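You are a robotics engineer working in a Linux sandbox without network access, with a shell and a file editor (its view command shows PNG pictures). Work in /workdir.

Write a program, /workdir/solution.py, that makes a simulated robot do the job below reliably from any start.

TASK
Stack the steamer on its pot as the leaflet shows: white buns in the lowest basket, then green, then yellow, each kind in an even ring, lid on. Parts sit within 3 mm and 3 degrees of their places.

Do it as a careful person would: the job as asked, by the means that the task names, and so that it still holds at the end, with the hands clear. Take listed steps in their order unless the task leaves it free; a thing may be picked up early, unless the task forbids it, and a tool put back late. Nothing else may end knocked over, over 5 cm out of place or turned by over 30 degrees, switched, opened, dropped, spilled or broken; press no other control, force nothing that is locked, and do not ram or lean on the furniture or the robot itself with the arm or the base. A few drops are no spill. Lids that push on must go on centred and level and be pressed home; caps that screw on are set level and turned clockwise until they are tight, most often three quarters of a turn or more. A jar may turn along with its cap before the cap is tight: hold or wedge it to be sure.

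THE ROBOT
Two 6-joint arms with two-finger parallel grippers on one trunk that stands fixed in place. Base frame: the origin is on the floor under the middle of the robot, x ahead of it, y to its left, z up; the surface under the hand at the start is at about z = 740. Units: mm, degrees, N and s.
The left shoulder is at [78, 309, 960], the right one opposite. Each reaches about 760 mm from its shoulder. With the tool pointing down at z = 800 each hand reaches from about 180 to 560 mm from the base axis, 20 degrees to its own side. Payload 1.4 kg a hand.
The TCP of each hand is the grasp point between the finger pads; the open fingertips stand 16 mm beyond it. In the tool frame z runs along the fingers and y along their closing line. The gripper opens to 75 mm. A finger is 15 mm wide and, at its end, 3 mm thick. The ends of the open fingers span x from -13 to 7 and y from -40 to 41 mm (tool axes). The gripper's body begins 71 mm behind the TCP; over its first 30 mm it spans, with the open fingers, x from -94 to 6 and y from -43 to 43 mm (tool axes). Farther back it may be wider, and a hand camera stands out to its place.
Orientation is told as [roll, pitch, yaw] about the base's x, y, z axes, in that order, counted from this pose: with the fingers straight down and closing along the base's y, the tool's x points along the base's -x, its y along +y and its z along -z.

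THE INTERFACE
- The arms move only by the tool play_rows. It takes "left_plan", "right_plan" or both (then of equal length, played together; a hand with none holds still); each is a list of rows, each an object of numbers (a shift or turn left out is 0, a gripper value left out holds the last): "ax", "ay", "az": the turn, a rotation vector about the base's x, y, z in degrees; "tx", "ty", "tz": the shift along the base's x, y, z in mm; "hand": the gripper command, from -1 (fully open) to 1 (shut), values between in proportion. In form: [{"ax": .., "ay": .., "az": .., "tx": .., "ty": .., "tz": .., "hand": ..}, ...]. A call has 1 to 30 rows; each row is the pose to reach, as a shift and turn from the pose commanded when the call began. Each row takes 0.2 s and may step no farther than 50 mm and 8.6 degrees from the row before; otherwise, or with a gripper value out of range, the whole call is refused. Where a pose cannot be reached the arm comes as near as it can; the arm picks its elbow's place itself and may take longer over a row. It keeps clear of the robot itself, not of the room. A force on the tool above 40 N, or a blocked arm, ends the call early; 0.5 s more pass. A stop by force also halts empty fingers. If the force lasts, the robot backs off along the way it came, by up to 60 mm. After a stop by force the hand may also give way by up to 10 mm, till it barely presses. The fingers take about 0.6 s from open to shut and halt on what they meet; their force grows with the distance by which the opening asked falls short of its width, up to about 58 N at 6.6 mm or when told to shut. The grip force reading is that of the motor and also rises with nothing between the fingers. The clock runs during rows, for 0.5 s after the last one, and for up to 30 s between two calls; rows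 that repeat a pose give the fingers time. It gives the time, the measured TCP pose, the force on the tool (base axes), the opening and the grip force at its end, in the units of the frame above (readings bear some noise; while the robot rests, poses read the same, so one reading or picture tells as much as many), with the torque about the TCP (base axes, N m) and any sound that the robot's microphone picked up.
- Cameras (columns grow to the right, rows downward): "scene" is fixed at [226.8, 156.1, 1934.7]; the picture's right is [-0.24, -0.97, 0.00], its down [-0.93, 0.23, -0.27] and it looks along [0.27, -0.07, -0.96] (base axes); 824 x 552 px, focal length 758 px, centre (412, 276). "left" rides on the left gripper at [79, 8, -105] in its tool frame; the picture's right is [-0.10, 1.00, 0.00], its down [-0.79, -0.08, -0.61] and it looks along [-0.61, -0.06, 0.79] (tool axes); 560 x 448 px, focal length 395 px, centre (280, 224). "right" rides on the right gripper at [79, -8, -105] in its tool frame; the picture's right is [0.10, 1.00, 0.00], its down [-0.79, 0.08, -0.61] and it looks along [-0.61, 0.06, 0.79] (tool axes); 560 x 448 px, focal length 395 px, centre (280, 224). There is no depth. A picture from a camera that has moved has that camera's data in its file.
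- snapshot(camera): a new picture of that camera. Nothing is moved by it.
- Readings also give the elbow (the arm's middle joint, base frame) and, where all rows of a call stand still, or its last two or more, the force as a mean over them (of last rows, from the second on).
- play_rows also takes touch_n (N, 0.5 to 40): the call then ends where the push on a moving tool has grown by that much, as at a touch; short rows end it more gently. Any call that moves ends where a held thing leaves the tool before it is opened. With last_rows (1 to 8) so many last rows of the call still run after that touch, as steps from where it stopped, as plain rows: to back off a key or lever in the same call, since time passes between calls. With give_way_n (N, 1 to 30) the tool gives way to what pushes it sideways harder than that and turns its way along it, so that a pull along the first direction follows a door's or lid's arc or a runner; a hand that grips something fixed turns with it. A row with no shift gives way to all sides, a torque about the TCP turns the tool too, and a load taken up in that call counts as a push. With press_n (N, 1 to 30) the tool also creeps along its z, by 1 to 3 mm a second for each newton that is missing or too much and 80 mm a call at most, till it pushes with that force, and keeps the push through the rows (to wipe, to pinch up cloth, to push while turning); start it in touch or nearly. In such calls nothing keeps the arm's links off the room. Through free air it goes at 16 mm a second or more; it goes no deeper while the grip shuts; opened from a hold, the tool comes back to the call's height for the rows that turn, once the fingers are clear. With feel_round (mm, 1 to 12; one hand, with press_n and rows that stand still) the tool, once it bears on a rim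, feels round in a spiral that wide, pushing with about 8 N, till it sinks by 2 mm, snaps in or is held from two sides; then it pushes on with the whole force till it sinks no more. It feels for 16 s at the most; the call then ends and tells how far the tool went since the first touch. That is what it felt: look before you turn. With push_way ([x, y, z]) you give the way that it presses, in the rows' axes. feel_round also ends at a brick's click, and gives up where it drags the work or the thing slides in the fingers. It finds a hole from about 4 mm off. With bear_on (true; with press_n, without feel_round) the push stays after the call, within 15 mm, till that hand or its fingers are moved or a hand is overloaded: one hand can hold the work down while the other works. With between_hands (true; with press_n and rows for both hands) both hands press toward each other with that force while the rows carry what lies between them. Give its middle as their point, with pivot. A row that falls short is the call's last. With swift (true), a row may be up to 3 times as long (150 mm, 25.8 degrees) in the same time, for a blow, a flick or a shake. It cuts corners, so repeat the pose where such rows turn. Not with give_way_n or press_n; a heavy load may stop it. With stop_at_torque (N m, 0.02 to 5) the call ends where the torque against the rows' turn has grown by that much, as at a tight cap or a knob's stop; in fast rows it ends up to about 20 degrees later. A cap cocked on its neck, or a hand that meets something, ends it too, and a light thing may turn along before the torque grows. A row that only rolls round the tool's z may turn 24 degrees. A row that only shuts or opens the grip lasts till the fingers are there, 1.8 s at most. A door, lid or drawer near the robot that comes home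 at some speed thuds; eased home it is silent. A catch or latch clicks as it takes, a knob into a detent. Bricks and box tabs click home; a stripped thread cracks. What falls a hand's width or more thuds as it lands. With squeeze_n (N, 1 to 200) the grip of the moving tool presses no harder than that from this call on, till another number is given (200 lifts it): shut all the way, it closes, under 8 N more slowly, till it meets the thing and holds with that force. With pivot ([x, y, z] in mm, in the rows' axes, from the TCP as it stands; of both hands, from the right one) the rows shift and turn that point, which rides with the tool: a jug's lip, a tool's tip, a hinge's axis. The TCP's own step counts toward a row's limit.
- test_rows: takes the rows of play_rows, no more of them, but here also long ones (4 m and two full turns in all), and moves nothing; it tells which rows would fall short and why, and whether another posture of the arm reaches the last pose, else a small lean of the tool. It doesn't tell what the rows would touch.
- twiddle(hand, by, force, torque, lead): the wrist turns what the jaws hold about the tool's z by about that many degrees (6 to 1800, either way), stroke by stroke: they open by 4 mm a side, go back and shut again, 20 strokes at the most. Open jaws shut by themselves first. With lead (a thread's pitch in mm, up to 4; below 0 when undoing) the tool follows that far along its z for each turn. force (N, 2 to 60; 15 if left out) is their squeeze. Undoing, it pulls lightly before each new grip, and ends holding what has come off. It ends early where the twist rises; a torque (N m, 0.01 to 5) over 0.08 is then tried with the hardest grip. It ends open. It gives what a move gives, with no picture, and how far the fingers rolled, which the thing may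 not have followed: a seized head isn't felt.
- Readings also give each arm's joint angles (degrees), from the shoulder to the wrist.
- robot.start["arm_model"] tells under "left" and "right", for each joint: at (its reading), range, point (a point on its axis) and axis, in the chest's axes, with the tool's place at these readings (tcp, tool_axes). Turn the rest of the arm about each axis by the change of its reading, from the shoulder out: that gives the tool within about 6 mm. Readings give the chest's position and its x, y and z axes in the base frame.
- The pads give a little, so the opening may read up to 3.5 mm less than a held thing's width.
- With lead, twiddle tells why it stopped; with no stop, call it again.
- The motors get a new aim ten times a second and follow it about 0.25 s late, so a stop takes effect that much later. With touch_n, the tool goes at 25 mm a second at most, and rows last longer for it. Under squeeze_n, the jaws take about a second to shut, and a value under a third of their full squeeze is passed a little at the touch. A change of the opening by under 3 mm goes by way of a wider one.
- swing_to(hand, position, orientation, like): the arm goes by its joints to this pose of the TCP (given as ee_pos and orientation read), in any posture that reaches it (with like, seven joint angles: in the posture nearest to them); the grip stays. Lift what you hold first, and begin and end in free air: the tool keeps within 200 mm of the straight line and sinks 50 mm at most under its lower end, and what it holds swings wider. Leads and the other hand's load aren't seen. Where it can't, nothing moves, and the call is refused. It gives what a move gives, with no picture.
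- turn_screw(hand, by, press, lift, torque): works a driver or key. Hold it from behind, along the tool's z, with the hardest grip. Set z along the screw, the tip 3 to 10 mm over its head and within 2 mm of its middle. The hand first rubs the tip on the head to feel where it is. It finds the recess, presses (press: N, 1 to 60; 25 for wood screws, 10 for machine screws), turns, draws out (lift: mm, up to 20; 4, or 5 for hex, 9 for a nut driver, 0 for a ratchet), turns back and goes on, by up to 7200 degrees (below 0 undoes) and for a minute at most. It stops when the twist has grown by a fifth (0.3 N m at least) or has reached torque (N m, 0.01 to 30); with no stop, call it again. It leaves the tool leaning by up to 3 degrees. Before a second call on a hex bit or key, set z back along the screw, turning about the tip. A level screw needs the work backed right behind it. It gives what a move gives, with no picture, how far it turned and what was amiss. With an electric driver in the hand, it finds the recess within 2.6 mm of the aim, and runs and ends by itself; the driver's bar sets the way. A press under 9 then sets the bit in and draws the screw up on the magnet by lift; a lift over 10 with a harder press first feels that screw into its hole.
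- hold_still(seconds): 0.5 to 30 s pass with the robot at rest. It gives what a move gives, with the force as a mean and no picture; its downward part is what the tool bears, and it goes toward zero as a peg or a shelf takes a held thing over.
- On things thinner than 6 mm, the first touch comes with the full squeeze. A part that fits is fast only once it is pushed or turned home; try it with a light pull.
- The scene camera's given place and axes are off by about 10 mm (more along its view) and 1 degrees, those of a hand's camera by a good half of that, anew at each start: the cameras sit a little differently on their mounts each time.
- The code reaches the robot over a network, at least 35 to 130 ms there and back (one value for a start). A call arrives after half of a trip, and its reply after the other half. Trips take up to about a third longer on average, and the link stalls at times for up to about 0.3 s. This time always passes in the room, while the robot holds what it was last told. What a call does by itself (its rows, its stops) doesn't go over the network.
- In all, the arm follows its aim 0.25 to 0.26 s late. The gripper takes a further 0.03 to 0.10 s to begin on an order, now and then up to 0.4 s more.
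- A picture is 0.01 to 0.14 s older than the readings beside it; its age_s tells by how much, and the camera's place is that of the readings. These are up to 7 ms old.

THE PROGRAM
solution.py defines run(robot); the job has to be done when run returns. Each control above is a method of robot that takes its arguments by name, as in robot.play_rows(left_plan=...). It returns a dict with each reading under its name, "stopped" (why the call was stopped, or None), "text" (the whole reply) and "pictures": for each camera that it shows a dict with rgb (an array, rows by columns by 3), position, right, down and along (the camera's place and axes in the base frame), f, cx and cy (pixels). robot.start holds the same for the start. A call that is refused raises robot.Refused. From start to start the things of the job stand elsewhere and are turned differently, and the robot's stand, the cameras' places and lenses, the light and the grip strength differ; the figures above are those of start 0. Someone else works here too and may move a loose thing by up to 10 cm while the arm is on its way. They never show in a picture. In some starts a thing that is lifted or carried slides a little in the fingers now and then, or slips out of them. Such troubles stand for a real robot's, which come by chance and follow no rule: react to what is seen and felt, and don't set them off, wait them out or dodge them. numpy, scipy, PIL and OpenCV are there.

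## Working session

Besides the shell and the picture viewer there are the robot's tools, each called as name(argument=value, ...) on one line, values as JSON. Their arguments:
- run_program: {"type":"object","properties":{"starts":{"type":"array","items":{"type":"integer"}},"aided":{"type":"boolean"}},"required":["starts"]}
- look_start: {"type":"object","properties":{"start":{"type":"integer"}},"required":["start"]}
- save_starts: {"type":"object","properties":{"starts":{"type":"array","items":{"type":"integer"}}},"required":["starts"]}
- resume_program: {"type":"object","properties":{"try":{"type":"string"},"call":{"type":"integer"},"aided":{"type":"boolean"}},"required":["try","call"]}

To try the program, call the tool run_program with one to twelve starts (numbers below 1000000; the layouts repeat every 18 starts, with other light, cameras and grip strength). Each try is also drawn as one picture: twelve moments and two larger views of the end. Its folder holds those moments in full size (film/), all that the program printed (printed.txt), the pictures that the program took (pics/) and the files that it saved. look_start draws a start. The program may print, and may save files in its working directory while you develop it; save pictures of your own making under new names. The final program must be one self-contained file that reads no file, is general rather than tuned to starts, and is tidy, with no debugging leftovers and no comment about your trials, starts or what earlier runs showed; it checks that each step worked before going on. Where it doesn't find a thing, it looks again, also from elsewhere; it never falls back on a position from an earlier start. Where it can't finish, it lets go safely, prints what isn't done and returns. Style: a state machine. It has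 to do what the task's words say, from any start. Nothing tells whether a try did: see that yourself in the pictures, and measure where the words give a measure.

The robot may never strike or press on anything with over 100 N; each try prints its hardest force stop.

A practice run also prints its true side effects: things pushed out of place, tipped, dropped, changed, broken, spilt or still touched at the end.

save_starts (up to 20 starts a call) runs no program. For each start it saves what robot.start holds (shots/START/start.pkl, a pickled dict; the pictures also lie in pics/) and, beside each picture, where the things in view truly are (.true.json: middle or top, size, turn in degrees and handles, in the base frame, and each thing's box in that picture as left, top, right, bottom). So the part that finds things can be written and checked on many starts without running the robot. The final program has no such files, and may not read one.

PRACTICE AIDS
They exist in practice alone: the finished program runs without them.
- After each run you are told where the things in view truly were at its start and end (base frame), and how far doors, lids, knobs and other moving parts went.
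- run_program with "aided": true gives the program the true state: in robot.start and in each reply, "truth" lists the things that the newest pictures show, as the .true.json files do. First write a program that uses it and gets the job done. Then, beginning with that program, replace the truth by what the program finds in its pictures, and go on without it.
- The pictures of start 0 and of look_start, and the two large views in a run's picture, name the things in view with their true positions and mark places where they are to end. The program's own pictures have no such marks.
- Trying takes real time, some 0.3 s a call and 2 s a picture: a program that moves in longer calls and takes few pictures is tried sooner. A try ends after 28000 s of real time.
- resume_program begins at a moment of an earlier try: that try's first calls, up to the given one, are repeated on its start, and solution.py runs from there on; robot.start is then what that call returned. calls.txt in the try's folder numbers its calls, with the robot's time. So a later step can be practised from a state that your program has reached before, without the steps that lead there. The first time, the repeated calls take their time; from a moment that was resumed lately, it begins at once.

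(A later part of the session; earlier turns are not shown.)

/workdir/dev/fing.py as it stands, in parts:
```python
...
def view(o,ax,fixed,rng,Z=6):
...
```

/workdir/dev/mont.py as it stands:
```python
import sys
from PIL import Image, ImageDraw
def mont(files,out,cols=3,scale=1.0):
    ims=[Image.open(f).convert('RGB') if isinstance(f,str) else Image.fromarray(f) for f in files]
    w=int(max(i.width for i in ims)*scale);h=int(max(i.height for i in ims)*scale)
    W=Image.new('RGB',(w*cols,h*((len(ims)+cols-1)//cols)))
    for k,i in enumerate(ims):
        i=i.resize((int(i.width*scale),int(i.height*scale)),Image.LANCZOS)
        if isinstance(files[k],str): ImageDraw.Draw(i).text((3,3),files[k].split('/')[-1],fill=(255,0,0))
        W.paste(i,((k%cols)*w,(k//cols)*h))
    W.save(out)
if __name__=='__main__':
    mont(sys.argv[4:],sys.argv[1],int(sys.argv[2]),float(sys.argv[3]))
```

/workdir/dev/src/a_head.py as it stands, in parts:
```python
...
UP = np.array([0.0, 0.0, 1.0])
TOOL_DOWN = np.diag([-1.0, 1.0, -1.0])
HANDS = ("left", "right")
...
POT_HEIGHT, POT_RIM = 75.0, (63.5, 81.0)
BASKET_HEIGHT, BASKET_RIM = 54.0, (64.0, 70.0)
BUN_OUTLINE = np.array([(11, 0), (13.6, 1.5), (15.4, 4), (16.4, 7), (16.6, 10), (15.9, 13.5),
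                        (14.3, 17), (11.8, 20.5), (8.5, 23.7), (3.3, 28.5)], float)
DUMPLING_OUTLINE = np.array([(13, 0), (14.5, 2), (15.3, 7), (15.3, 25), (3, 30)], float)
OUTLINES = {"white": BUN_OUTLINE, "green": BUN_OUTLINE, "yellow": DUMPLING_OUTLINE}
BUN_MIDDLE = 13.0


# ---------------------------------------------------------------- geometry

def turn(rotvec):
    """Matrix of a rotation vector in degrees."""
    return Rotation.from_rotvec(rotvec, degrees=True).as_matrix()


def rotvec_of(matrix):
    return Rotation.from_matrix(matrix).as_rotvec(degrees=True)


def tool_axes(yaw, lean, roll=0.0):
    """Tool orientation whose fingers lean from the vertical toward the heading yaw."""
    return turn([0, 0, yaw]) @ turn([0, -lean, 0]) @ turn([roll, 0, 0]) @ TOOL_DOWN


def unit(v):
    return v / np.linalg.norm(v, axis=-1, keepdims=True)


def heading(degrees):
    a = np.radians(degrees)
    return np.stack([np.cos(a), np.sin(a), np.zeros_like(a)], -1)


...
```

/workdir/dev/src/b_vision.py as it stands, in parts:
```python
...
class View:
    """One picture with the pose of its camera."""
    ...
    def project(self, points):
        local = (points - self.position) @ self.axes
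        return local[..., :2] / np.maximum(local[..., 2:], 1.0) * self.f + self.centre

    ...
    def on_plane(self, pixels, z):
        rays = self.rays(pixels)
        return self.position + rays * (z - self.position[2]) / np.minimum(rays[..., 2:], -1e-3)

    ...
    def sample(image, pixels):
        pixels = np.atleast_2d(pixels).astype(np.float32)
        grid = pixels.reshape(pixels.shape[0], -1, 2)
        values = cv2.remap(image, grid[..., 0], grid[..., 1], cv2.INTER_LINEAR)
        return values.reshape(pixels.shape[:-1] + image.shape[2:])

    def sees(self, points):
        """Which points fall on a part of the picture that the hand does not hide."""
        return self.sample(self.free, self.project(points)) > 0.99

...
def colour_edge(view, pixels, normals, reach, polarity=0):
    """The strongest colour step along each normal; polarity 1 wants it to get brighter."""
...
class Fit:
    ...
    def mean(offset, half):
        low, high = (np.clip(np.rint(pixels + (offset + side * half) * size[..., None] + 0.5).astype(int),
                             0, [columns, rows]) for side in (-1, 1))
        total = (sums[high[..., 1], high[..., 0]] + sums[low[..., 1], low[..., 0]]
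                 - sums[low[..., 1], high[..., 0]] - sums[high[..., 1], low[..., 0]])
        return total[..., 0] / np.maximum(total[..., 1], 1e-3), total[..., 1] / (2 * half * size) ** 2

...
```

View /workdir/dev/m.png

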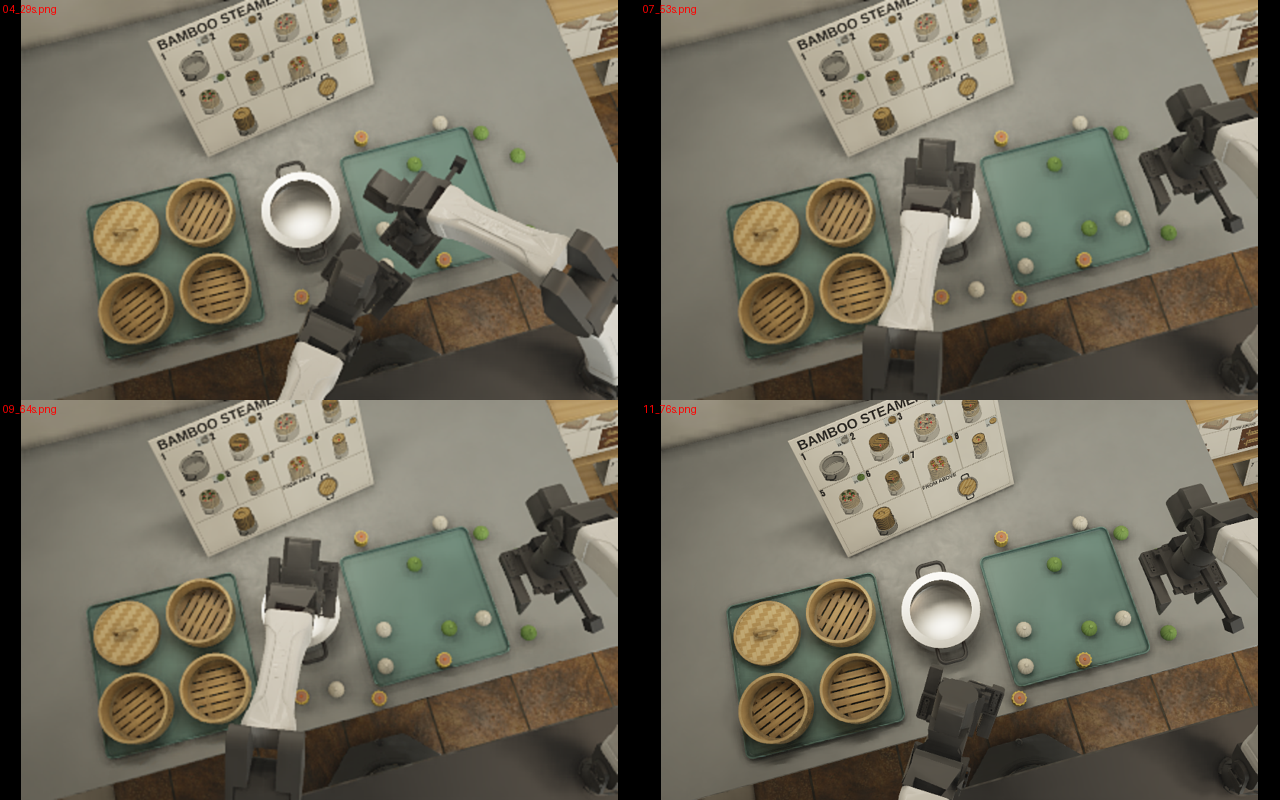

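```bash
cd /workdir; cat > dev/src/d_arm.py <<'E'


# ---------------------------------------------------------------- the arms

def about(axis, degrees):
    """Matrices of turns about the x, y or z axis."""
    a = np.radians(degrees)
    i, j = (axis + 1) % 3, (axis + 2) % 3
    matrix = np.zeros(np.shape(a) + (3, 3))
    matrix[..., axis, axis] = 1
    matrix[..., i, i] = matrix[..., j, j] = np.cos(a)
    matrix[..., j, i], matrix[..., i, j] = np.sin(a), -np.sin(a)
    return matrix


def apply(matrices, vectors):
    return (matrices @ np.asarray(vectors)[..., None])[..., 0]


class Kinematics:
    """An arm as a swing, three pitch joints, a side joint and a roll; works on arrays of poses."""

    def __init__(self, model, chest):
        used = [0, 1, 3, 4, 5, 6]
        points = np.array(model["point"])[used] + chest
        axes = unit(np.array(model["axis"])[used])
        tool = Rotation.from_matrix(np.array(model["tool_axes"]).T).as_matrix()
        tcp = np.array(model["tcp"]) + chest
        wrist = points[4] + axes[4] * ((points[5] - points[4]) @ axes[4])
        self.base = np.r_[points[0, :2], points[1, 2]]
        self.shoulder = np.linalg.norm(points[1] - self.base)
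        self.links = np.linalg.norm(np.diff(np.vstack([points[1:4], wrist]), axis=0), axis=1)
        self.tcp = (tcp - wrist) @ tool
        angles = self.angles(tcp, tool)[0]
        swung = about(2, angles[0])
        own = [UP] + [swung[:, 1]] * 3 + [swung @ about(1, angles[1:4].sum())[:, 0], tool[:, 2]]
        travel = np.array(model["range"])[used] - np.array(model["at"])[used, None]
        self.limits = np.sort(angles[:, None] + np.sign((axes * own).sum(1))[:, None] * travel)

    def angles(self, position, axes):
        """The joint angles for a tool pose, and the millimetres of reach that are left."""
        wrist = position - axes @ self.tcp - self.base
        swing = np.degrees(np.arctan2(wrist[..., 1], wrist[..., 0]))
        local = about(2, -swing) @ axes
        pitch = np.arctan2(local[..., 0, 2], local[..., 2, 2]) % (2 * np.pi)
        upper, fore, last = self.links
        out = np.hypot(wrist[..., 0], wrist[..., 1]) - self.shoulder - last * np.sin(pitch)
        up = wrist[..., 2] - last * np.cos(pitch)
        span = np.hypot(out, up)
        bend = np.arccos(np.clip((span ** 2 - upper ** 2 - fore ** 2) / (2 * upper * fore), -1, 1))
        lift = np.arctan2(out, up) - np.arctan2(fore * np.sin(bend), upper + fore * np.cos(bend))
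        others = [lift, bend, pitch - lift - bend, -np.arcsin(local[..., 1, 2]),
                  np.arctan2(local[..., 1, 0], local[..., 1, 1])]
        return np.stack([swing] + [np.degrees(a) for a in others], -1), upper + fore - span

    def chain(self, angles):
        """Shoulder, elbow, forearm's end, wrist and TCP, with the tool's axes."""
        swung = about(2, angles[..., 0])
        points = [self.base + self.shoulder * swung[..., 0]]
        for k, length in enumerate(self.links):
            link = swung @ about(1, angles[..., 1:k + 2].sum(-1))
            points.append(points[-1] + length * link[..., 2])
        axes = link @ about(0, angles[..., 4]) @ about(2, angles[..., 5])
        return np.stack(points + [points[-1] + axes @ self.tcp], -2), axes

    def ease(self, position, axes):
        """How far a pose is from the limits of reach and joints, in millimetres or degrees."""
        angles, spare = self.angles(position, axes)
        room = np.minimum(angles - self.limits[:, 0], self.limits[:, 1] - angles)
        room[..., 2] = ELBOW_LIMIT - angles[..., 2]
        return np.minimum(spare, room.min(-1) - 2)

    def weights(self, angles):
        """The torques of the arm's own weight on the pitch and side joints, in N m."""
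        points, axes = self.chain(angles)
        shoulder, elbow, end, wrist, _ = np.moveaxis(points, -2, 0)
        middles = [(shoulder + elbow) / 2, (elbow + end) / 2, wrist, wrist + 75 * axes[..., 2]]
        swung = about(2, angles[..., 0])
        side = (swung @ about(1, angles[..., 1:4].sum(-1)))[..., 0]
        joints = [(shoulder, swung[..., 1]), (elbow, swung[..., 1]), (end, swung[..., 1]), (wrist, side)]
        return np.stack([sum((np.cross(middle - point, -0.0098 * mass * UP) * axis).sum(-1)
                             for middle, mass in list(zip(middles, LINK_MASSES))[k:])
                         for k, (point, axis) in enumerate(joints)], -1)
E
cat > dev/c1.py <<'E'
import sys,pickle; sys.path.insert(0,'dev')
exec(open('dev/src/a_head.py').read()+"ELBOW_LIMIT=140;LINK_MASSES=(1.2,1,.5,.9)"+open('dev/src/d_arm.py').read())
s=pickle.load(open('shots/0/start.pkl','rb'))
K={h:Kinematics(s['arm_model'][h],np.array(s['chest position'])) for h in HANDS}
if __name__=='__main__':
  for h in HANDS:
    k=K[h];print(k.base,k.shoulder,k.links,k.tcp,k.limits.round(1).tolist())
    L=pickle.load(open('runs/006_start0/log.pkl','rb'));E=[]
    for t,o,c in L:
        if t==f'snap {h} cal':
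            R=Rotation.from_euler('xyz',o[h+'_orientation'],degrees=True).as_matrix()@TOOL_DOWN;p=np.array(o[h+'_ee_pos'])
            a,sp=k.angles(p,R);P,RR=k.chain(a);q=np.array(o[h+'_joint angles'])[[0,1,3,4,5,6]]
            assert abs(P[-1]-p).max()<1e-6 and abs(RR-R).max()<1e-9
            E.append(abs(a)-abs(q-[0,0,0,0,90,0]))
    print(np.mean(E,0).round(2),np.std(E,0).round(2))
  # finger cloud
  z=np.arange(16,-50,-3.);tn=np.interp(-z,[-16,11.2,45.8],[2.6,7.5,21.5]);xf=np.interp(-z,[-16,29,35,45,50],[-8,-45,-55,-81,-90]);tf=.55*tn+1.2
  def cloud(w):
    P=np.vstack([np.c_[6+f*(xf-6),w/2+tn+f*(tf-tn),z] for f in (0,.33,.66,1)]+[np.c_[xf,w/2+0*z,z]]);return np.vstack([P,P*[1,-1,1]])
  Y,Le,Ro=np.meshgrid(np.arange(-140,141,5.),np.arange(-10,46,5.),[0,-8,8,-15,15.],indexing='ij');Y,Le,Ro=Y.ravel(),Le.ravel(),Ro.ravel()
  R=about(2,Y)@about(1,-Le)@about(0,Ro)@TOOL_DOWN
  for pot in ([553,183],[513,90],[483,32],[384,192],[463,140]):
   for name,floor,rad,n,w,hc in (('white',819,38,5,39,10),('green',867,38,5,39,10),('yellow',915,35,4,38,17)):
    out=[]
    for j in range(n):
        slot=np.r_[pot,floor]+rad*heading(360/n*j);res=[]
        C=cloud(w);mid=np.array([-2,0,10.]);p=slot+[0,0,hc+1.5]-R@mid
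        low=(p[:,None]+C@R.transpose(0,2,1))[...,2].min(1)-floor;p[:,2]+=np.maximum(0,3.5-low)
        cl=np.full(len(R),99.)
        for back in (0,):
            P=p[:,None]+C@R.transpose(0,2,1);r=np.hypot(P[...,0]-pot[0],P[...,1]-pot[1]);dr=abs(r-67)-3;dz=P[...,2]-floor-44
            d=np.where(dz>0,np.hypot(np.maximum(dr,0),dz),64-r);cl=np.minimum(cl,d.min(1))
        for h in HANDS:
          for rl in (0,8,15):
            e=np.minimum(K[h].ease(p,R),K[h].ease(p+[0,0,50],R));ok=(e>8)&(abs(Ro)<=rl)
            if ok.any() and (h=='left' or rl==0):
                i=np.argmax(np.where(ok,np.minimum(cl,5)-.01*abs(Le)-.02*abs(Ro),-99));res.append('%s%4.1f(%d,%d,%d)'%(h[0],cl[i],Y[i],Le[i],Ro[i]))
        print(pot,name,j,' '.join(res))
E
python3 dev/c1.py
```

```text
[ 59.9 299.9 960. ] 20.036965838170207 [263.9528367  252.21294574  74.05836968] [ 4.40039753e+01 -2.01767102e-02  1.66246937e+02] [[-173.0, 148.0], [-88.0, 118.0], [-11.8, 161.2], [-74.2, 101.8], [-88.0, 88.0], [-118.0, 118.0]]
[-1.000e-02  1.000e-02 -1.379e+01  1.378e+01 -1.000e-02 -1.000e-02] [0.04 0.05 0.05 0.06 0.03 0.06]
[  59.9 -300.1  960. ] 20.047942537826682 [263.97141891 252.27068795  74.0460778 ] [ 4.39881379e+01 -5.02656499e-03  1.66269941e+02] [[-148.0, 173.0], [-88.0, 118.0], [-11.8, 161.2], [-74.2, 101.8], [-88.0, 88.0], [-118.0, 118.0]]
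[ 1.000e-02  1.000e-02 -1.377e+01  1.378e+01  0.000e+00 -0.000e+00] [0.03 0.04 0.06 0.04 0.04 0.06]
[553, 183] white 0 l 5.2(-5,30,0) l 5.2(-5,30,0) l 5.2(-5,30,0)
[553, 183] white 1 l 7.7(-120,-10,0) l 7.7(-120,-10,0) l 7.7(-120,-10,0)
[553, 183] white 2 l 5.2(-35,5,0) l 5.2(-35,5,0) l 5.2(-35,5,0)
[553, 183] white 3 l 2.5(35,10,0) l 6.6(30,0,-8) l 6.6(30,0,-8) r-25.1(35,45,0)
[553, 183] white 4 l 5.7(-75,30,0) l 5.2(85,0,-8) l 5.2(85,0,-8)
[553, 183] green 0 l 5.2(-5,30,0) l 5.2(-5,30,0) l 5.2(-5,30,0)
[553, 183] green 1 l 5.0(55,35,0) l 5.8(-110,-5,8) l 5.8(-110,-5,8)
[553, 183] green 2 l 0.2(-35,15,0) l 3.5(-25,10,8) l 3.7(-20,10,15)
[553, 183] green 3 l-0.8(30,15,0) l 3.5(25,10,-8) l 6.5(15,5,-15)
[553, 183] green 4 l 6.0(-70,30,0) l 6.8(90,-10,-8) l 6.8(90,-10,-8)
[553, 183] yellow 0 l 5.3(-25,30,0) l 5.3(-25,30,0) l 5.3(-25,30,0)
[553, 183] yellow 1 l 6.1(50,40,0) l 6.1(50,40,0) l 6.5(-75,10,15)
[553, 183] yellow 2 l 3.3(0,20,0) l 3.3(0,20,0) l 3.6(-20,20,-15)
[553, 183] yellow 3 l 7.9(-70,35,0) l 7.9(-70,35,0) l 7.9(-70,35,0)
[513, 90] white 0 l 5.2(-5,30,0) l 5.2(-5,30,0) l 5.2(-5,30,0) r 6.3(20,40,0)
[513, 90] white 1 l 6.5(-125,-10,0) l 6.5(-125,-10,0) l 6.5(-125,-10,0) r 5.8(50,40,0)
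[513, 90] white 2 l 5.2(-35,5,0) l 5.2(-35,5,0) l 5.2(-35,5,0) r-4.6(90,40,0)
[513, 90] white 3 l 3.5(-110,40,0) l 5.6(15,0,-8) l 5.6(15,0,-8) r-5.2(35,25,0)
[513, 90] white 4 l 5.7(-75,30,0) l 5.8(80,-5,-8) l 5.8(80,-5,-8) r-8.3(-10,40,0)
[513, 90] green 0 l 5.2(-5,30,0) l 5.2(-5,30,0) l 5.2(-5,30,0) r 8.6(15,45,0)
[513, 90] green 1 l 5.8(50,40,0) l 5.8(-110,-5,8) l 5.8(-110,-5,8) r 5.9(45,45,0)
[513, 90] green 2 l 2.5(-35,10,0) l 3.5(-25,10,8) l 3.5(-25,10,8) r-8.4(90,45,0)
[513, 90] green 3 l 0.5(-100,40,0) l 5.8(25,5,-8) l 5.8(25,5,-8) r-9.3(35,30,0)
[513, 90] green 4 l 5.7(-75,30,0) l 5.7(80,-10,-8) l 5.7(80,-10,-8) r-12.4(0,40,0)
[513, 90] yellow 0 l 5.3(-25,30,0) l 5.3(-25,30,0) l 5.3(-25,30,0)
[513, 90] yellow 1 l 3.7(40,35,0) l 4.3(25,35,8) l 6.5(-75,10,15)
[513, 90] yellow 2 l 3.3(0,20,0) l 5.5(-10,15,-8) l 5.5(-10,15,-8) r-13.8(15,40,0)
[513, 90] yellow 3 l 6.1(-70,30,0) l 6.1(-70,30,0) l 6.1(-70,30,0) r-13.7(10,40,0)
[483, 32] white 0 l 5.2(-5,30,0) l 5.2(-5,30,0) l 5.2(-5,30,0) r 6.5(0,30,0)
[483, 32] white 1 l 4.9(-130,-10,0) l 5.4(-105,0,8) l 5.4(-105,0,8) r 6.0(70,30,0)
[483, 32] white 2 l 5.2(-35,5,0) l 5.2(-35,5,0) l 5.2(-35,5,0) r 4.8(115,45,0)
[483, 32] white 3 l 4.8(-115,45,0) l 5.6(15,0,-8) l 5.6(15,0,-8) r 0.2(35,15,0)
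[483, 32] white 4 l 5.7(-75,30,0) l 5.7(-75,30,0) l 5.7(-75,30,0) r 3.8(-40,40,0)
[483, 32] green 0 l 5.2(-5,30,0) l 5.2(-5,30,0) l 5.2(-5,30,0) r 9.3(0,35,0)
[483, 32] green 1 l 5.9(45,45,0) l 5.2(-100,5,8) l 5.2(-100,5,8) r 6.1(60,35,0)
[483, 32] green 2 l 2.5(-35,10,0) l 2.5(-35,10,0) l 2.5(-35,10,0) r 2.3(110,45,0)
[483, 32] green 3 l 3.5(-110,40,0) l 4.4(30,5,-8) l 7.2(15,0,-15) r 0.2(35,15,0)
[483, 32] green 4 l 5.7(-75,30,0) l 5.7(-75,30,0) l 5.7(-75,30,0) r 1.0(-35,45,0)
[483, 32] yellow 0 l 5.3(-25,30,0) l 5.3(-25,30,0) l 5.3(-25,30,0) r 6.9(25,35,0)
[483, 32] yellow 1 l 0.6(35,40,0) l 3.0(-80,20,8) l 6.5(-75,10,15) r 5.3(55,35,0)
[483, 32] yellow 2 l 3.3(0,20,0) l 5.5(-10,15,-8) l 5.5(-10,15,-8) r-2.3(0,30,0)
[483, 32] yellow 3 l 7.1(-75,30,0) l 7.1(-75,30,0) l 7.1(-75,30,0) r-4.7(-15,35,0)
[384, 192] white 0 l 5.2(-5,30,0) l 5.2(-5,30,0) l 5.2(-5,30,0) r 6.3(20,40,0)
[384, 192] white 1 l 5.6(-115,0,0) l 5.6(-115,0,0) l 5.6(-115,0,0) r 5.8(50,40,0)
[384, 192] white 2 l 6.6(-40,0,0) l 6.6(-40,0,0) l 6.6(-40,0,0) r 2.3(110,45,0)
[384, 192] white 3 l 5.9(30,0,0) l 5.9(30,0,0) l 5.9(30,0,0) r-5.2(35,25,0)
[384, 192] white 4 l 6.2(90,-10,0) l 6.2(90,-10,0) l 6.2(90,-10,0) r-11.7(5,35,0)
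[384, 192] green 0 l 5.2(-5,30,0) l 5.2(-5,30,0) l 5.2(-5,30,0) r 7.5(20,45,0)
[384, 192] green 1 l 5.6(-115,0,0) l 5.6(-115,0,0) l 5.6(-115,0,0) r 5.9(45,45,0)
[384, 192] green 2 l 6.6(-40,0,0) l 6.6(-40,0,0) l 6.6(-40,0,0) r-0.1(105,45,0)
[384, 192] green 3 l 5.9(30,0,0) l 5.9(30,0,0) l 5.9(30,0,0) r-9.3(35,30,0)
[384, 192] green 4 l 6.2(90,-10,0) l 6.2(90,-10,0) l 6.2(90,-10,0) r-14.3(5,40,0)
[384, 192] yellow 0 l 5.8(0,20,0) l 5.8(0,20,0) l 5.8(0,20,0) r 6.2(35,45,0)
[384, 192] yellow 1 l 5.8(-120,-5,0) l 5.8(-120,-5,0) l 5.8(-120,-5,0) r 6.2(55,45,0)
[384, 192] yellow 2 l 5.9(-15,5,0) l 5.9(-15,5,0) l 5.9(-15,5,0) r-11.3(100,45,0)
[384, 192] yellow 3 l14.3(90,-5,0) l14.3(90,-5,0) l14.3(90,-5,0) r-9.8(75,35,0)
[463, 140] white 0 l 5.2(-5,30,0) l 5.2(-5,30,0) l 5.2(-5,30,0) r 6.3(20,40,0)
[463, 140] white 1 l 5.6(-115,0,0) l 5.6(-115,0,0) l 5.6(-115,0,0) r 5.8(50,40,0)
[463, 140] white 2 l 6.6(-40,0,0) l 6.6(-40,0,0) l 6.6(-40,0,0) r-2.1(95,40,0)
[463, 140] white 3 l 5.9(30,0,0) l 5.9(30,0,0) l 5.9(30,0,0) r-5.2(35,25,0)
[463, 140] white 4 l 6.2(90,-10,0) l 6.2(90,-10,0) l 6.2(90,-10,0) r-10.0(0,35,0)
[463, 140] green 0 l 5.2(-5,30,0) l 5.2(-5,30,0) l 5.2(-5,30,0) r 7.5(20,45,0)
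[463, 140] green 1 l 5.6(-115,0,0) l 5.6(-115,0,0) l 5.6(-115,0,0) r 5.9(45,45,0)
[463, 140] green 2 l 5.2(-35,5,0) l 5.2(-35,5,0) l 5.2(-35,5,0) r-5.8(95,45,0)
[463, 140] green 3 l 5.2(35,5,0) l 5.2(35,5,0) l 5.2(35,5,0) r-9.3(35,30,0)
[463, 140] green 4 l 6.2(90,-10,0) l 6.2(90,-10,0) l 6.2(90,-10,0) r-14.3(5,40,0)
[463, 140] yellow 0 l 5.8(0,20,0) l 5.8(0,20,0) l 5.8(0,20,0)
[463, 140] yellow 1 l 6.1(50,40,0) l 5.3(-100,0,8) l 5.3(-100,0,8)
[463, 140] yellow 2 l 5.0(-10,10,0) l 5.0(-10,10,0) l 5.0(-10,10,0) r-13.7(80,40,0)
[463, 140] yellow 3 l 6.8(-85,25,0) l11.6(75,-5,-8) l11.6(75,-5,-8) r-13.8(75,40,0)
```

```bash
cd /workdir; cat > dev/l1.py <<'E'
from t1 import *
ims=[]
for s in (0,4,11):
    L=pickle.load(open(f'runs/006_start{s}/log.pkl','rb'))
    for t,o,c in L:
        if t=='snap left cal':
            l=[t for t in o['truth'] if 'lid' in t['name']]
            if not l: continue
            v=View(o['pictures']['left']);c=np.array(l[0]['centre']);u=v.project(c);d=np.linalg.norm(c-v.position)
            print(s,l[0],u.round(),round(d))
            if 40<u[0]<520 and 0<u[1]<300:
                T=np.array([[1,0,0],[0,1,0.]])*(400/d/3)+[[0,0,u[0]-200*400/d/3*1.0],[0,0,u[1]-200*400/d/3]]
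                ims.append(cv2.warpAffine(v.rgb,T*[1.3,1.3,1]-[[0,0,60*400/d/3],[0,0,60*400/d/3]],(400,400),flags=cv2.INTER_CUBIC|cv2.WARP_INVERSE_MAP).clip(0,255).astype(np.uint8)[::-1,::-1].copy())
mont(ims[:12],'dev/m.png',4,1)
E
cd /workdir && python3 dev/l1.py | head -30
```

```text
Traceback (most recent call last):
  File "/workdir/dev/l1.py", line 14, in <module>
    mont(ims[:12],'dev/m.png',4,1)
    ~~~~^^^^^^^^^^^^^^^^^^^^^^^^^^
  File "/workdir/dev/mont.py", line 5, in mont
    w=int(max(i.width for i in ims)*scale);h=int(max(i.height for i in ims)*scale)
          ~~~^^^^^^^^^^^^^^^^^^^^^^
ValueError: max() iterable argument is empty
```

View /workdir/dev/m.png

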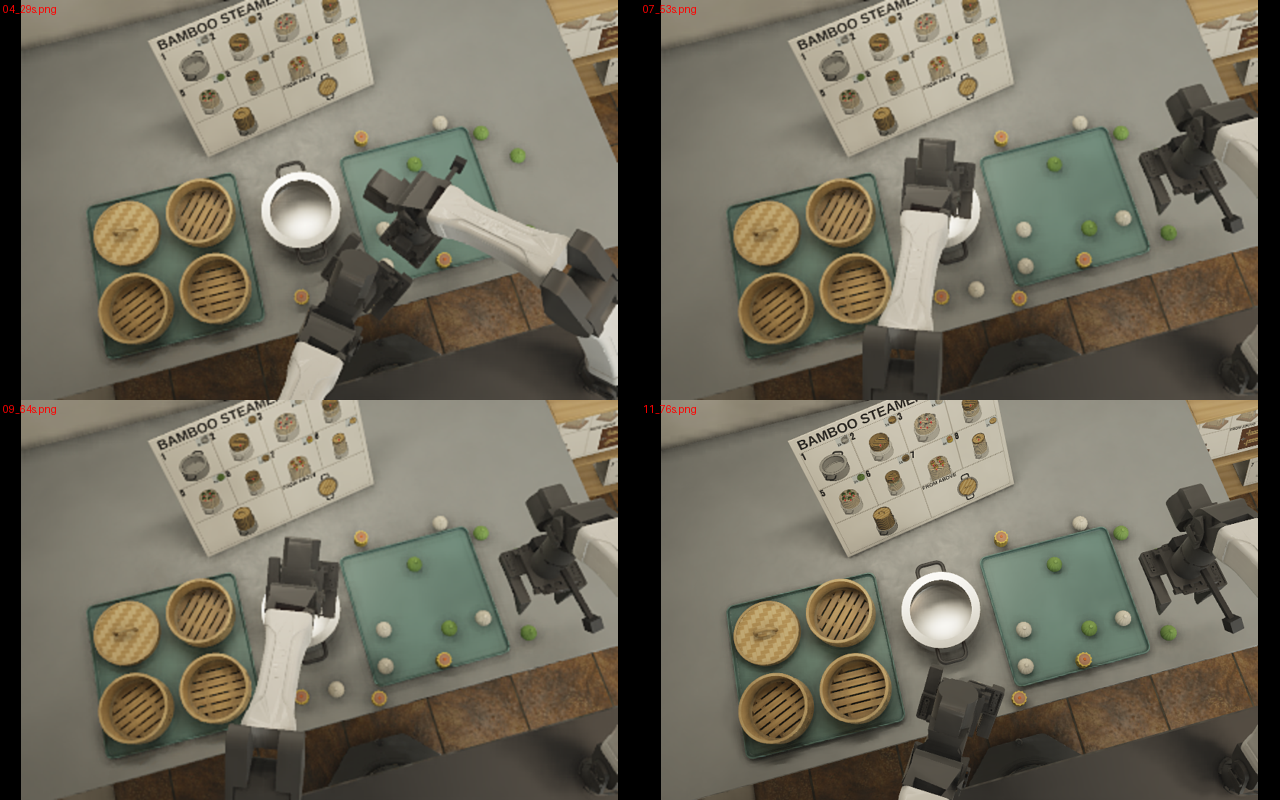

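```bash
cd /workdir; python3 - <<'E'
s=open('dev/src/a_head.py').read()
s=s.replace('''BUN_MIDDLE = 13.0
''','''BUN_MIDDLE = 13.0
TRAY_SIDE, TRAY_HEIGHT = 300.0, 12.0
FOOT, BASKET_DEPTH = 6.0, 43.5
LID_EDGE, LID_HEIGHT = 22.0, 51.0
POT_HANDLE = np.array([(82, -28, -15), (100, -28, -15), (111, -19, -15), (111, 19, -15), (100, 28, -15), (82, 28, -15)], float)
RIMS = {"pot": POT_RIM, "basket": BASKET_RIM}
MIDDLES = {"pot": POT_HEIGHT, "basket": BASKET_HEIGHT, "lid": LID_EDGE, **dict.fromkeys(OUTLINES, BUN_MIDDLE)}

# The robot. A finger's edge is (x, thickness, z) in the tool's frame.
FINGER_EDGE = np.array([(6.1, 21.5, -45.8), (5.7, 7.5, -11.2), (6.0, 2.4, 16.1), (4.8, 0, 16),
                        (-7.9, 0, 15.8), (-45, 1.6, -29.1)])
LINK_MASSES = (1.2, 1.0, 0.5, 0.9)
ELBOW_RANGE = (6.0, 140.0)
''')
s=s.replace("(11, 0), (13.6, 1.5), (15.4, 4), (16.4, 7), (16.6, 10), (15.9, 13.5),\n                        (14.3, 17), (11.8, 20.5), (8.5, 23.7), (3.3, 28.5)","(11.1, 0), (13.8, 1.5), (15.6, 4), (16.6, 7), (16.8, 10), (16.1, 13.5),\n                        (14.5, 17), (11.9, 20.6), (8.6, 23.8), (3.3, 28.7)")
s=s.replace("(15.3, 7), (15.3, 25)","(15.4, 7), (15.4, 25)")
open('dev/src/a_head.py','w').write(s)
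s=open('dev/src/d_arm.py').read()
a=s.index('    def ease(');b=s.index('    def weights(')
s=s[:a]+s[b:]
s=s.replace('''travel)

''','''travel)
        self.limits += [2.0, -2.0]
        self.limits[2] = ELBOW_RANGE

''',1)
a=s.index('def about(');b=s.index('class Kinematics')
geo=s[a:b];s=s[:a]+s[b:]
open('dev/src/d_arm.py','w').write(s)
h=open('dev/src/a_head.py').read()
h=h.replace('def rotvec_of(',geo+'def rotvec_of(')
h=h.replace("return turn([0, 0, yaw]) @ turn([0, -lean, 0]) @ turn([roll, 0, 0]) @ TOOL_DOWN","return about(2, yaw) @ about(1, -lean) @ about(0, roll) @ TOOL_DOWN")
open('dev/src/a_head.py','w').write(h)
E
cat > dev/src/c_parts.py <<'E'


# ---------------------------------------------------------------- fingers, handles and slats

def fit_shape(view, shape, start, spread, reaches, polarity=1):
    """Fits numbers that give edge pixels and their normals; returns them with the share of edges found."""
    values, nudges = np.array(start, float), np.eye(len(start)) * 1e-2
    prior = 1 / np.square(spread)
    for reach in reaches:
        pixels, normals = shape(values)
        jacobian = np.stack([((shape(values + nudge)[0] - pixels) * normals).sum(1) for nudge in nudges], 1) / 1e-2
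        offsets, quality = colour_edge(view, pixels, normals, reach, polarity)
        step = np.zeros(len(values))
        for scale in np.geomspace(max(reach / 2, 1.0), max(reach / 5, 0.6), 4):
            weight = quality / (1 + ((offsets - jacobian @ step) / scale) ** 2) ** 2 / (2 * scale ** 2)
            step = np.linalg.solve(jacobian.T @ (jacobian * weight[:, None]) + np.diag(prior),
                                   jacobian.T @ (weight * offsets) - prior * (values - start))
        values = values + step
    return values, float(np.mean(quality * (abs(offsets - jacobian @ step) < 1.3)))


def along(corners, counts):
    """Points spread over the sides of an open polygon, with each side's direction."""
    shares = [np.arange(1, count + 1)[:, None] / (count + 1) for count in counts]
    sides = np.diff(corners, axis=0)
    points = np.vstack([corner + share * side for corner, share, side in zip(corners, shares, sides)])
    return points, np.repeat(unit(sides), counts, axis=0)


def finger_edges(width):
    halves = [along(FINGER_EDGE * [1, side, 1] + [0, side * width / 2, 0], (10, 8, 2, 4, 8)) for side in (1, -1)]
    return np.vstack([halves[0][0], halves[1][0]]), np.vstack([halves[0][1], -halves[1][1]])


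def fit_mount(view, width):
    """A camera's true place and axes on its hand, from a view posed in the tool's frame."""
    points, directions = finger_edges(width)

    def shape(values):
        moved = [view.project(p @ turn(values[3:]).T + values[:3]) for p in (points, points + 0.01 * directions)]
        return moved[0], unit(moved[1] - moved[0])[:, ::-1] * [-1, 1]

    normals, light = shape(np.zeros(6))[1], np.ascontiguousarray(view.colours[..., 0])
    wide, deep = np.arange(-18, 18.1, 0.9), np.arange(-15, 15.1, 2.5)
    shifts = np.stack(np.meshgrid(wide, wide, deep), -1).reshape(-1, 3) @ view.axes.T
    pixels = view.project(points + shifts[:, None])
    contrast = np.tanh(2 * (view.sample(light, pixels + 3 * normals) - view.sample(light, pixels - 3 * normals)))
    start = np.r_[shifts[np.argmax(contrast.sum(1))], 0, 0, 0]
    values, support = fit_shape(view, shape, start, (5, 5, 5, 0.4, 0.4, 0.4), (7, 4, 3, 2, 2))
    return (view.position - values[:3]) @ turn(values[3:]), turn(values[3:]).T @ view.axes, support


def hand_hulls(width):
    """Convex sets of tool points that cover what a hand's camera sees of the hand."""
    root = [(6, 0, -50), (6, 22, -46), (-45, 0, -29), (-45, 14, -35), (6, 34, -75), (6, 0, -75), (-60, 0, -40)]
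    tip = np.vstack([FINGER_EDGE[1:], [(6, 0, -30), (6, 15, -30)]])
    fingers = [np.array(part) * [1, side, 1] + [0, side * width / 2, 0]
               for part in (tip, root + [(6, 0, -30), (6, 15, -30)]) for side in (1, -1)]
    body = np.array([(x, y, z) for x, z in ((-62, -46), (-62, -85), (6, -85)) for y in (-90, 90)], float)
    return fingers + [body]


def hull_mask(view, points):
    mask = np.zeros(view.free.shape, np.uint8)
    pixels = np.clip(np.rint(view.project(points)), -20000, 20000).astype(np.int32)
    return cv2.fillConvexPoly(mask, cv2.convexHull(pixels), 1)


def tube_edges(view, points, directions, radius):
    """Both edges of a tube in the picture, with their outward normals."""
    outward = unit(np.cross(directions, points - view.position))
    points, outward = np.vstack([points, points]), np.vstack([outward, -outward])
    pixels = view.project(points + radius * outward)
    return pixels, unit(view.project(points + (radius + 0.1) * outward) - pixels)


def pot_yaw(view, fit):
    """Heading of the line through the pot's handles, or None where they do not show."""
    line, directions = along(POT_HANDLE, (6, 5, 6, 5, 6))
    line, directions = (np.vstack([v, v * [-1, -1, 1]]) for v in (line, directions))

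    def placed(yaw):
        points = fit.origin + line @ about(2, yaw).T
        over_rim = view.on_plane(view.project(points), fit.origin[2]) - fit.origin
        shown = view.sees(points) & (np.linalg.norm(over_rim, axis=1) > POT_RIM[1] + 5)
        return points, directions @ about(2, yaw).T, shown

    light, scores = np.ascontiguousarray(view.colours[..., 0]), []
    for yaw in range(0, 180, 2):
        points, ways, shown = placed(yaw)
        beside = view.sample(light, tube_edges(view, points, ways, 7.0)[0]).reshape(2, -1).min(0)
        scores.append((np.clip(beside - view.sample(light, view.project(points)), -0.1, 0.3) * shown).sum())
    yaw = 2.0 * np.argmax(scores)
    shown = placed(yaw)[2]
    if max(scores) < 3.0 or shown.sum() < 22:
        return None

    def shape(values):
        points, ways, _ = placed(values[0])
        return tube_edges(view, points[shown], ways[shown], values[1])

    values, support = fit_shape(view, shape, (yaw, 4.0), (3.0, 0.4), (5, 3, 2))
    return values[0] if support > 0.55 else None


def slat_yaw(view, fit):
    """Heading across a basket's slats, or None where they do not show."""
    steps = np.arange(-52, 52.1, 0.8)
    grid = np.stack(np.broadcast_arrays(steps[None], steps[:, None], -BASKET_DEPTH), -1)
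    level = turn(np.degrees(np.cross(UP, fit.axis)))
    floor = fit.origin + grid @ level.T
    eye = (view.position - fit.origin) @ level
    at_rim = grid + (eye - grid) * BASKET_DEPTH / (eye[2] + BASKET_DEPTH)
    shown = view.sees(floor) & (np.linalg.norm(at_rim, axis=-1) < 60) & (np.hypot(grid[..., 0], grid[..., 1]) < 52)
    if shown.sum() < 3500:
        return None
    light = view.sample(np.ascontiguousarray(view.colours[..., 0]), view.project(floor)) * shown
    smooth = cv2.GaussianBlur(light, (0, 0), 8) / (cv2.GaussianBlur(shown.astype(np.float32), (0, 0), 8) + 1e-6)
    detail, places = np.tanh((light - smooth)[shown] / 0.3), grid[shown]

    def striped(yaw):
        across = places @ heading(yaw) + 60
        low, part = across.astype(int), across % 1
        sums, counts = (np.bincount(low, w * (1 - part), 122) + np.bincount(low + 1, w * part, 122)
                        for w in (detail, 1.0))
        return (sums ** 2 / (counts + 3)).sum() / (detail ** 2).sum()

    yaw = max(np.arange(0, 180, 3.0), key=striped)
    near = np.arange(-3, 3.1, 0.5)
    yaw += max(near, key=lambda step: striped(yaw + step))
    curve = np.polyfit(near / 2, [striped(yaw + step) for step in near / 2], 2)
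    if curve[2] < 0.3 or curve[0] >= 0:
        return None
    return yaw + float(np.clip(-curve[1] / (2 * curve[0]), -1, 1))
E
cat > dev/t2.py <<'E'
import sys,pickle,time; sys.path.insert(0,'dev')
exec(''.join(open(f'dev/src/{n}.py').read() for n in ('a_head','b_vision','c_parts')))
from mont import mont
def toolpose(o,h): return np.array(o[h+'_ee_pos']),Rotation.from_euler('xyz',o[h+'_orientation'],degrees=True).as_matrix()@TOOL_DOWN
def mount(o,h):
    v=View(o['pictures'][h]);p,R=toolpose(o,h);v.position=(v.position-p)@R;v.axes=R.T@v.axes
    return v,fit_mount(v,o[h+'_gripper_width'])
if __name__=='__main__':
    ims=[];M=[];t0=time.time()
    for i in range(18):
        s=pickle.load(open(f'shots/{i}/start.pkl','rb'))
        for h in HANDS:
            v,(p,R,sup)=mount(s,h);M.append(np.r_[p-v.position,sup]);v.position,v.axes=p,R
            if i in(0,7):
                m=sum(hull_mask(v,P) for P in hand_hulls(75))>0;im=v.rgb.copy();im[m]=im[m]*.6+[90,0,0];ims.append(im.astype(np.uint8))
    print(np.round(M,1)[:6],np.min(M,0),np.max(M,0),time.time()-t0)
    for t,o,c in pickle.load(open('runs/005_start0/log.pkl','rb')):
        if t=='snap right finger' and o['right_gripper_width']>10:
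            v,(p,R,sup)=mount(o,'right');print(o['right_gripper_width'],p.round(2),sup);v.position,v.axes=p,R
            m=sum(hull_mask(v,P) for P in hand_hulls(o['right_gripper_width']))>0;im=v.rgb.copy();im[m]=im[m]*.6+[90,0,0];ims.append(im.astype(np.uint8))
    mont(ims[:4]+ims[-2:],'dev/m.png',3,.8)
    L=pickle.load(open('runs/006_start4/log.pkl','rb'))
    for h in HANDS:
        X=np.array([np.r_[m[0],m[2]] for m in [mount(o,h)[1] for t,o,c in L if t==f'snap {h} cal'][:10]]);print(X.mean(0).round(2),X.std(0).round(2))
E
python3 dev/t2.py
```

```text
[[-1.5  2.4 -6.2  1. ]
 [-0.1 -0.4 -4.8  1. ]
 [-4.9  3.7  4.7  1. ]
 [-9.3  4.4 11.4  1. ]
 [ 1.3 -2.1  3.8  1. ]
 [-7.9  6.7 15.5  0.9]] [-12.34195017  -7.93590625  -9.86429005   0.90625   ] [10.03771149  7.29041201 15.51577049  1.        ] 14.452063083648682
75.1 [  80.3    -9.1  -109.25] 0.9800074100494385
52.8 [  79.82   -9.12 -108.64] 0.984375
34.2 [  80.49   -9.25 -109.49] 0.984375
17.1 [  80.04   -9.15 -109.11] 0.953125
[ 74.83   6.4  -98.61   0.95] [0.06 0.1  0.09 0.04]
[  75.05  -12.25 -100.66    0.98] [0.04 0.2  0.05 0.02]
```

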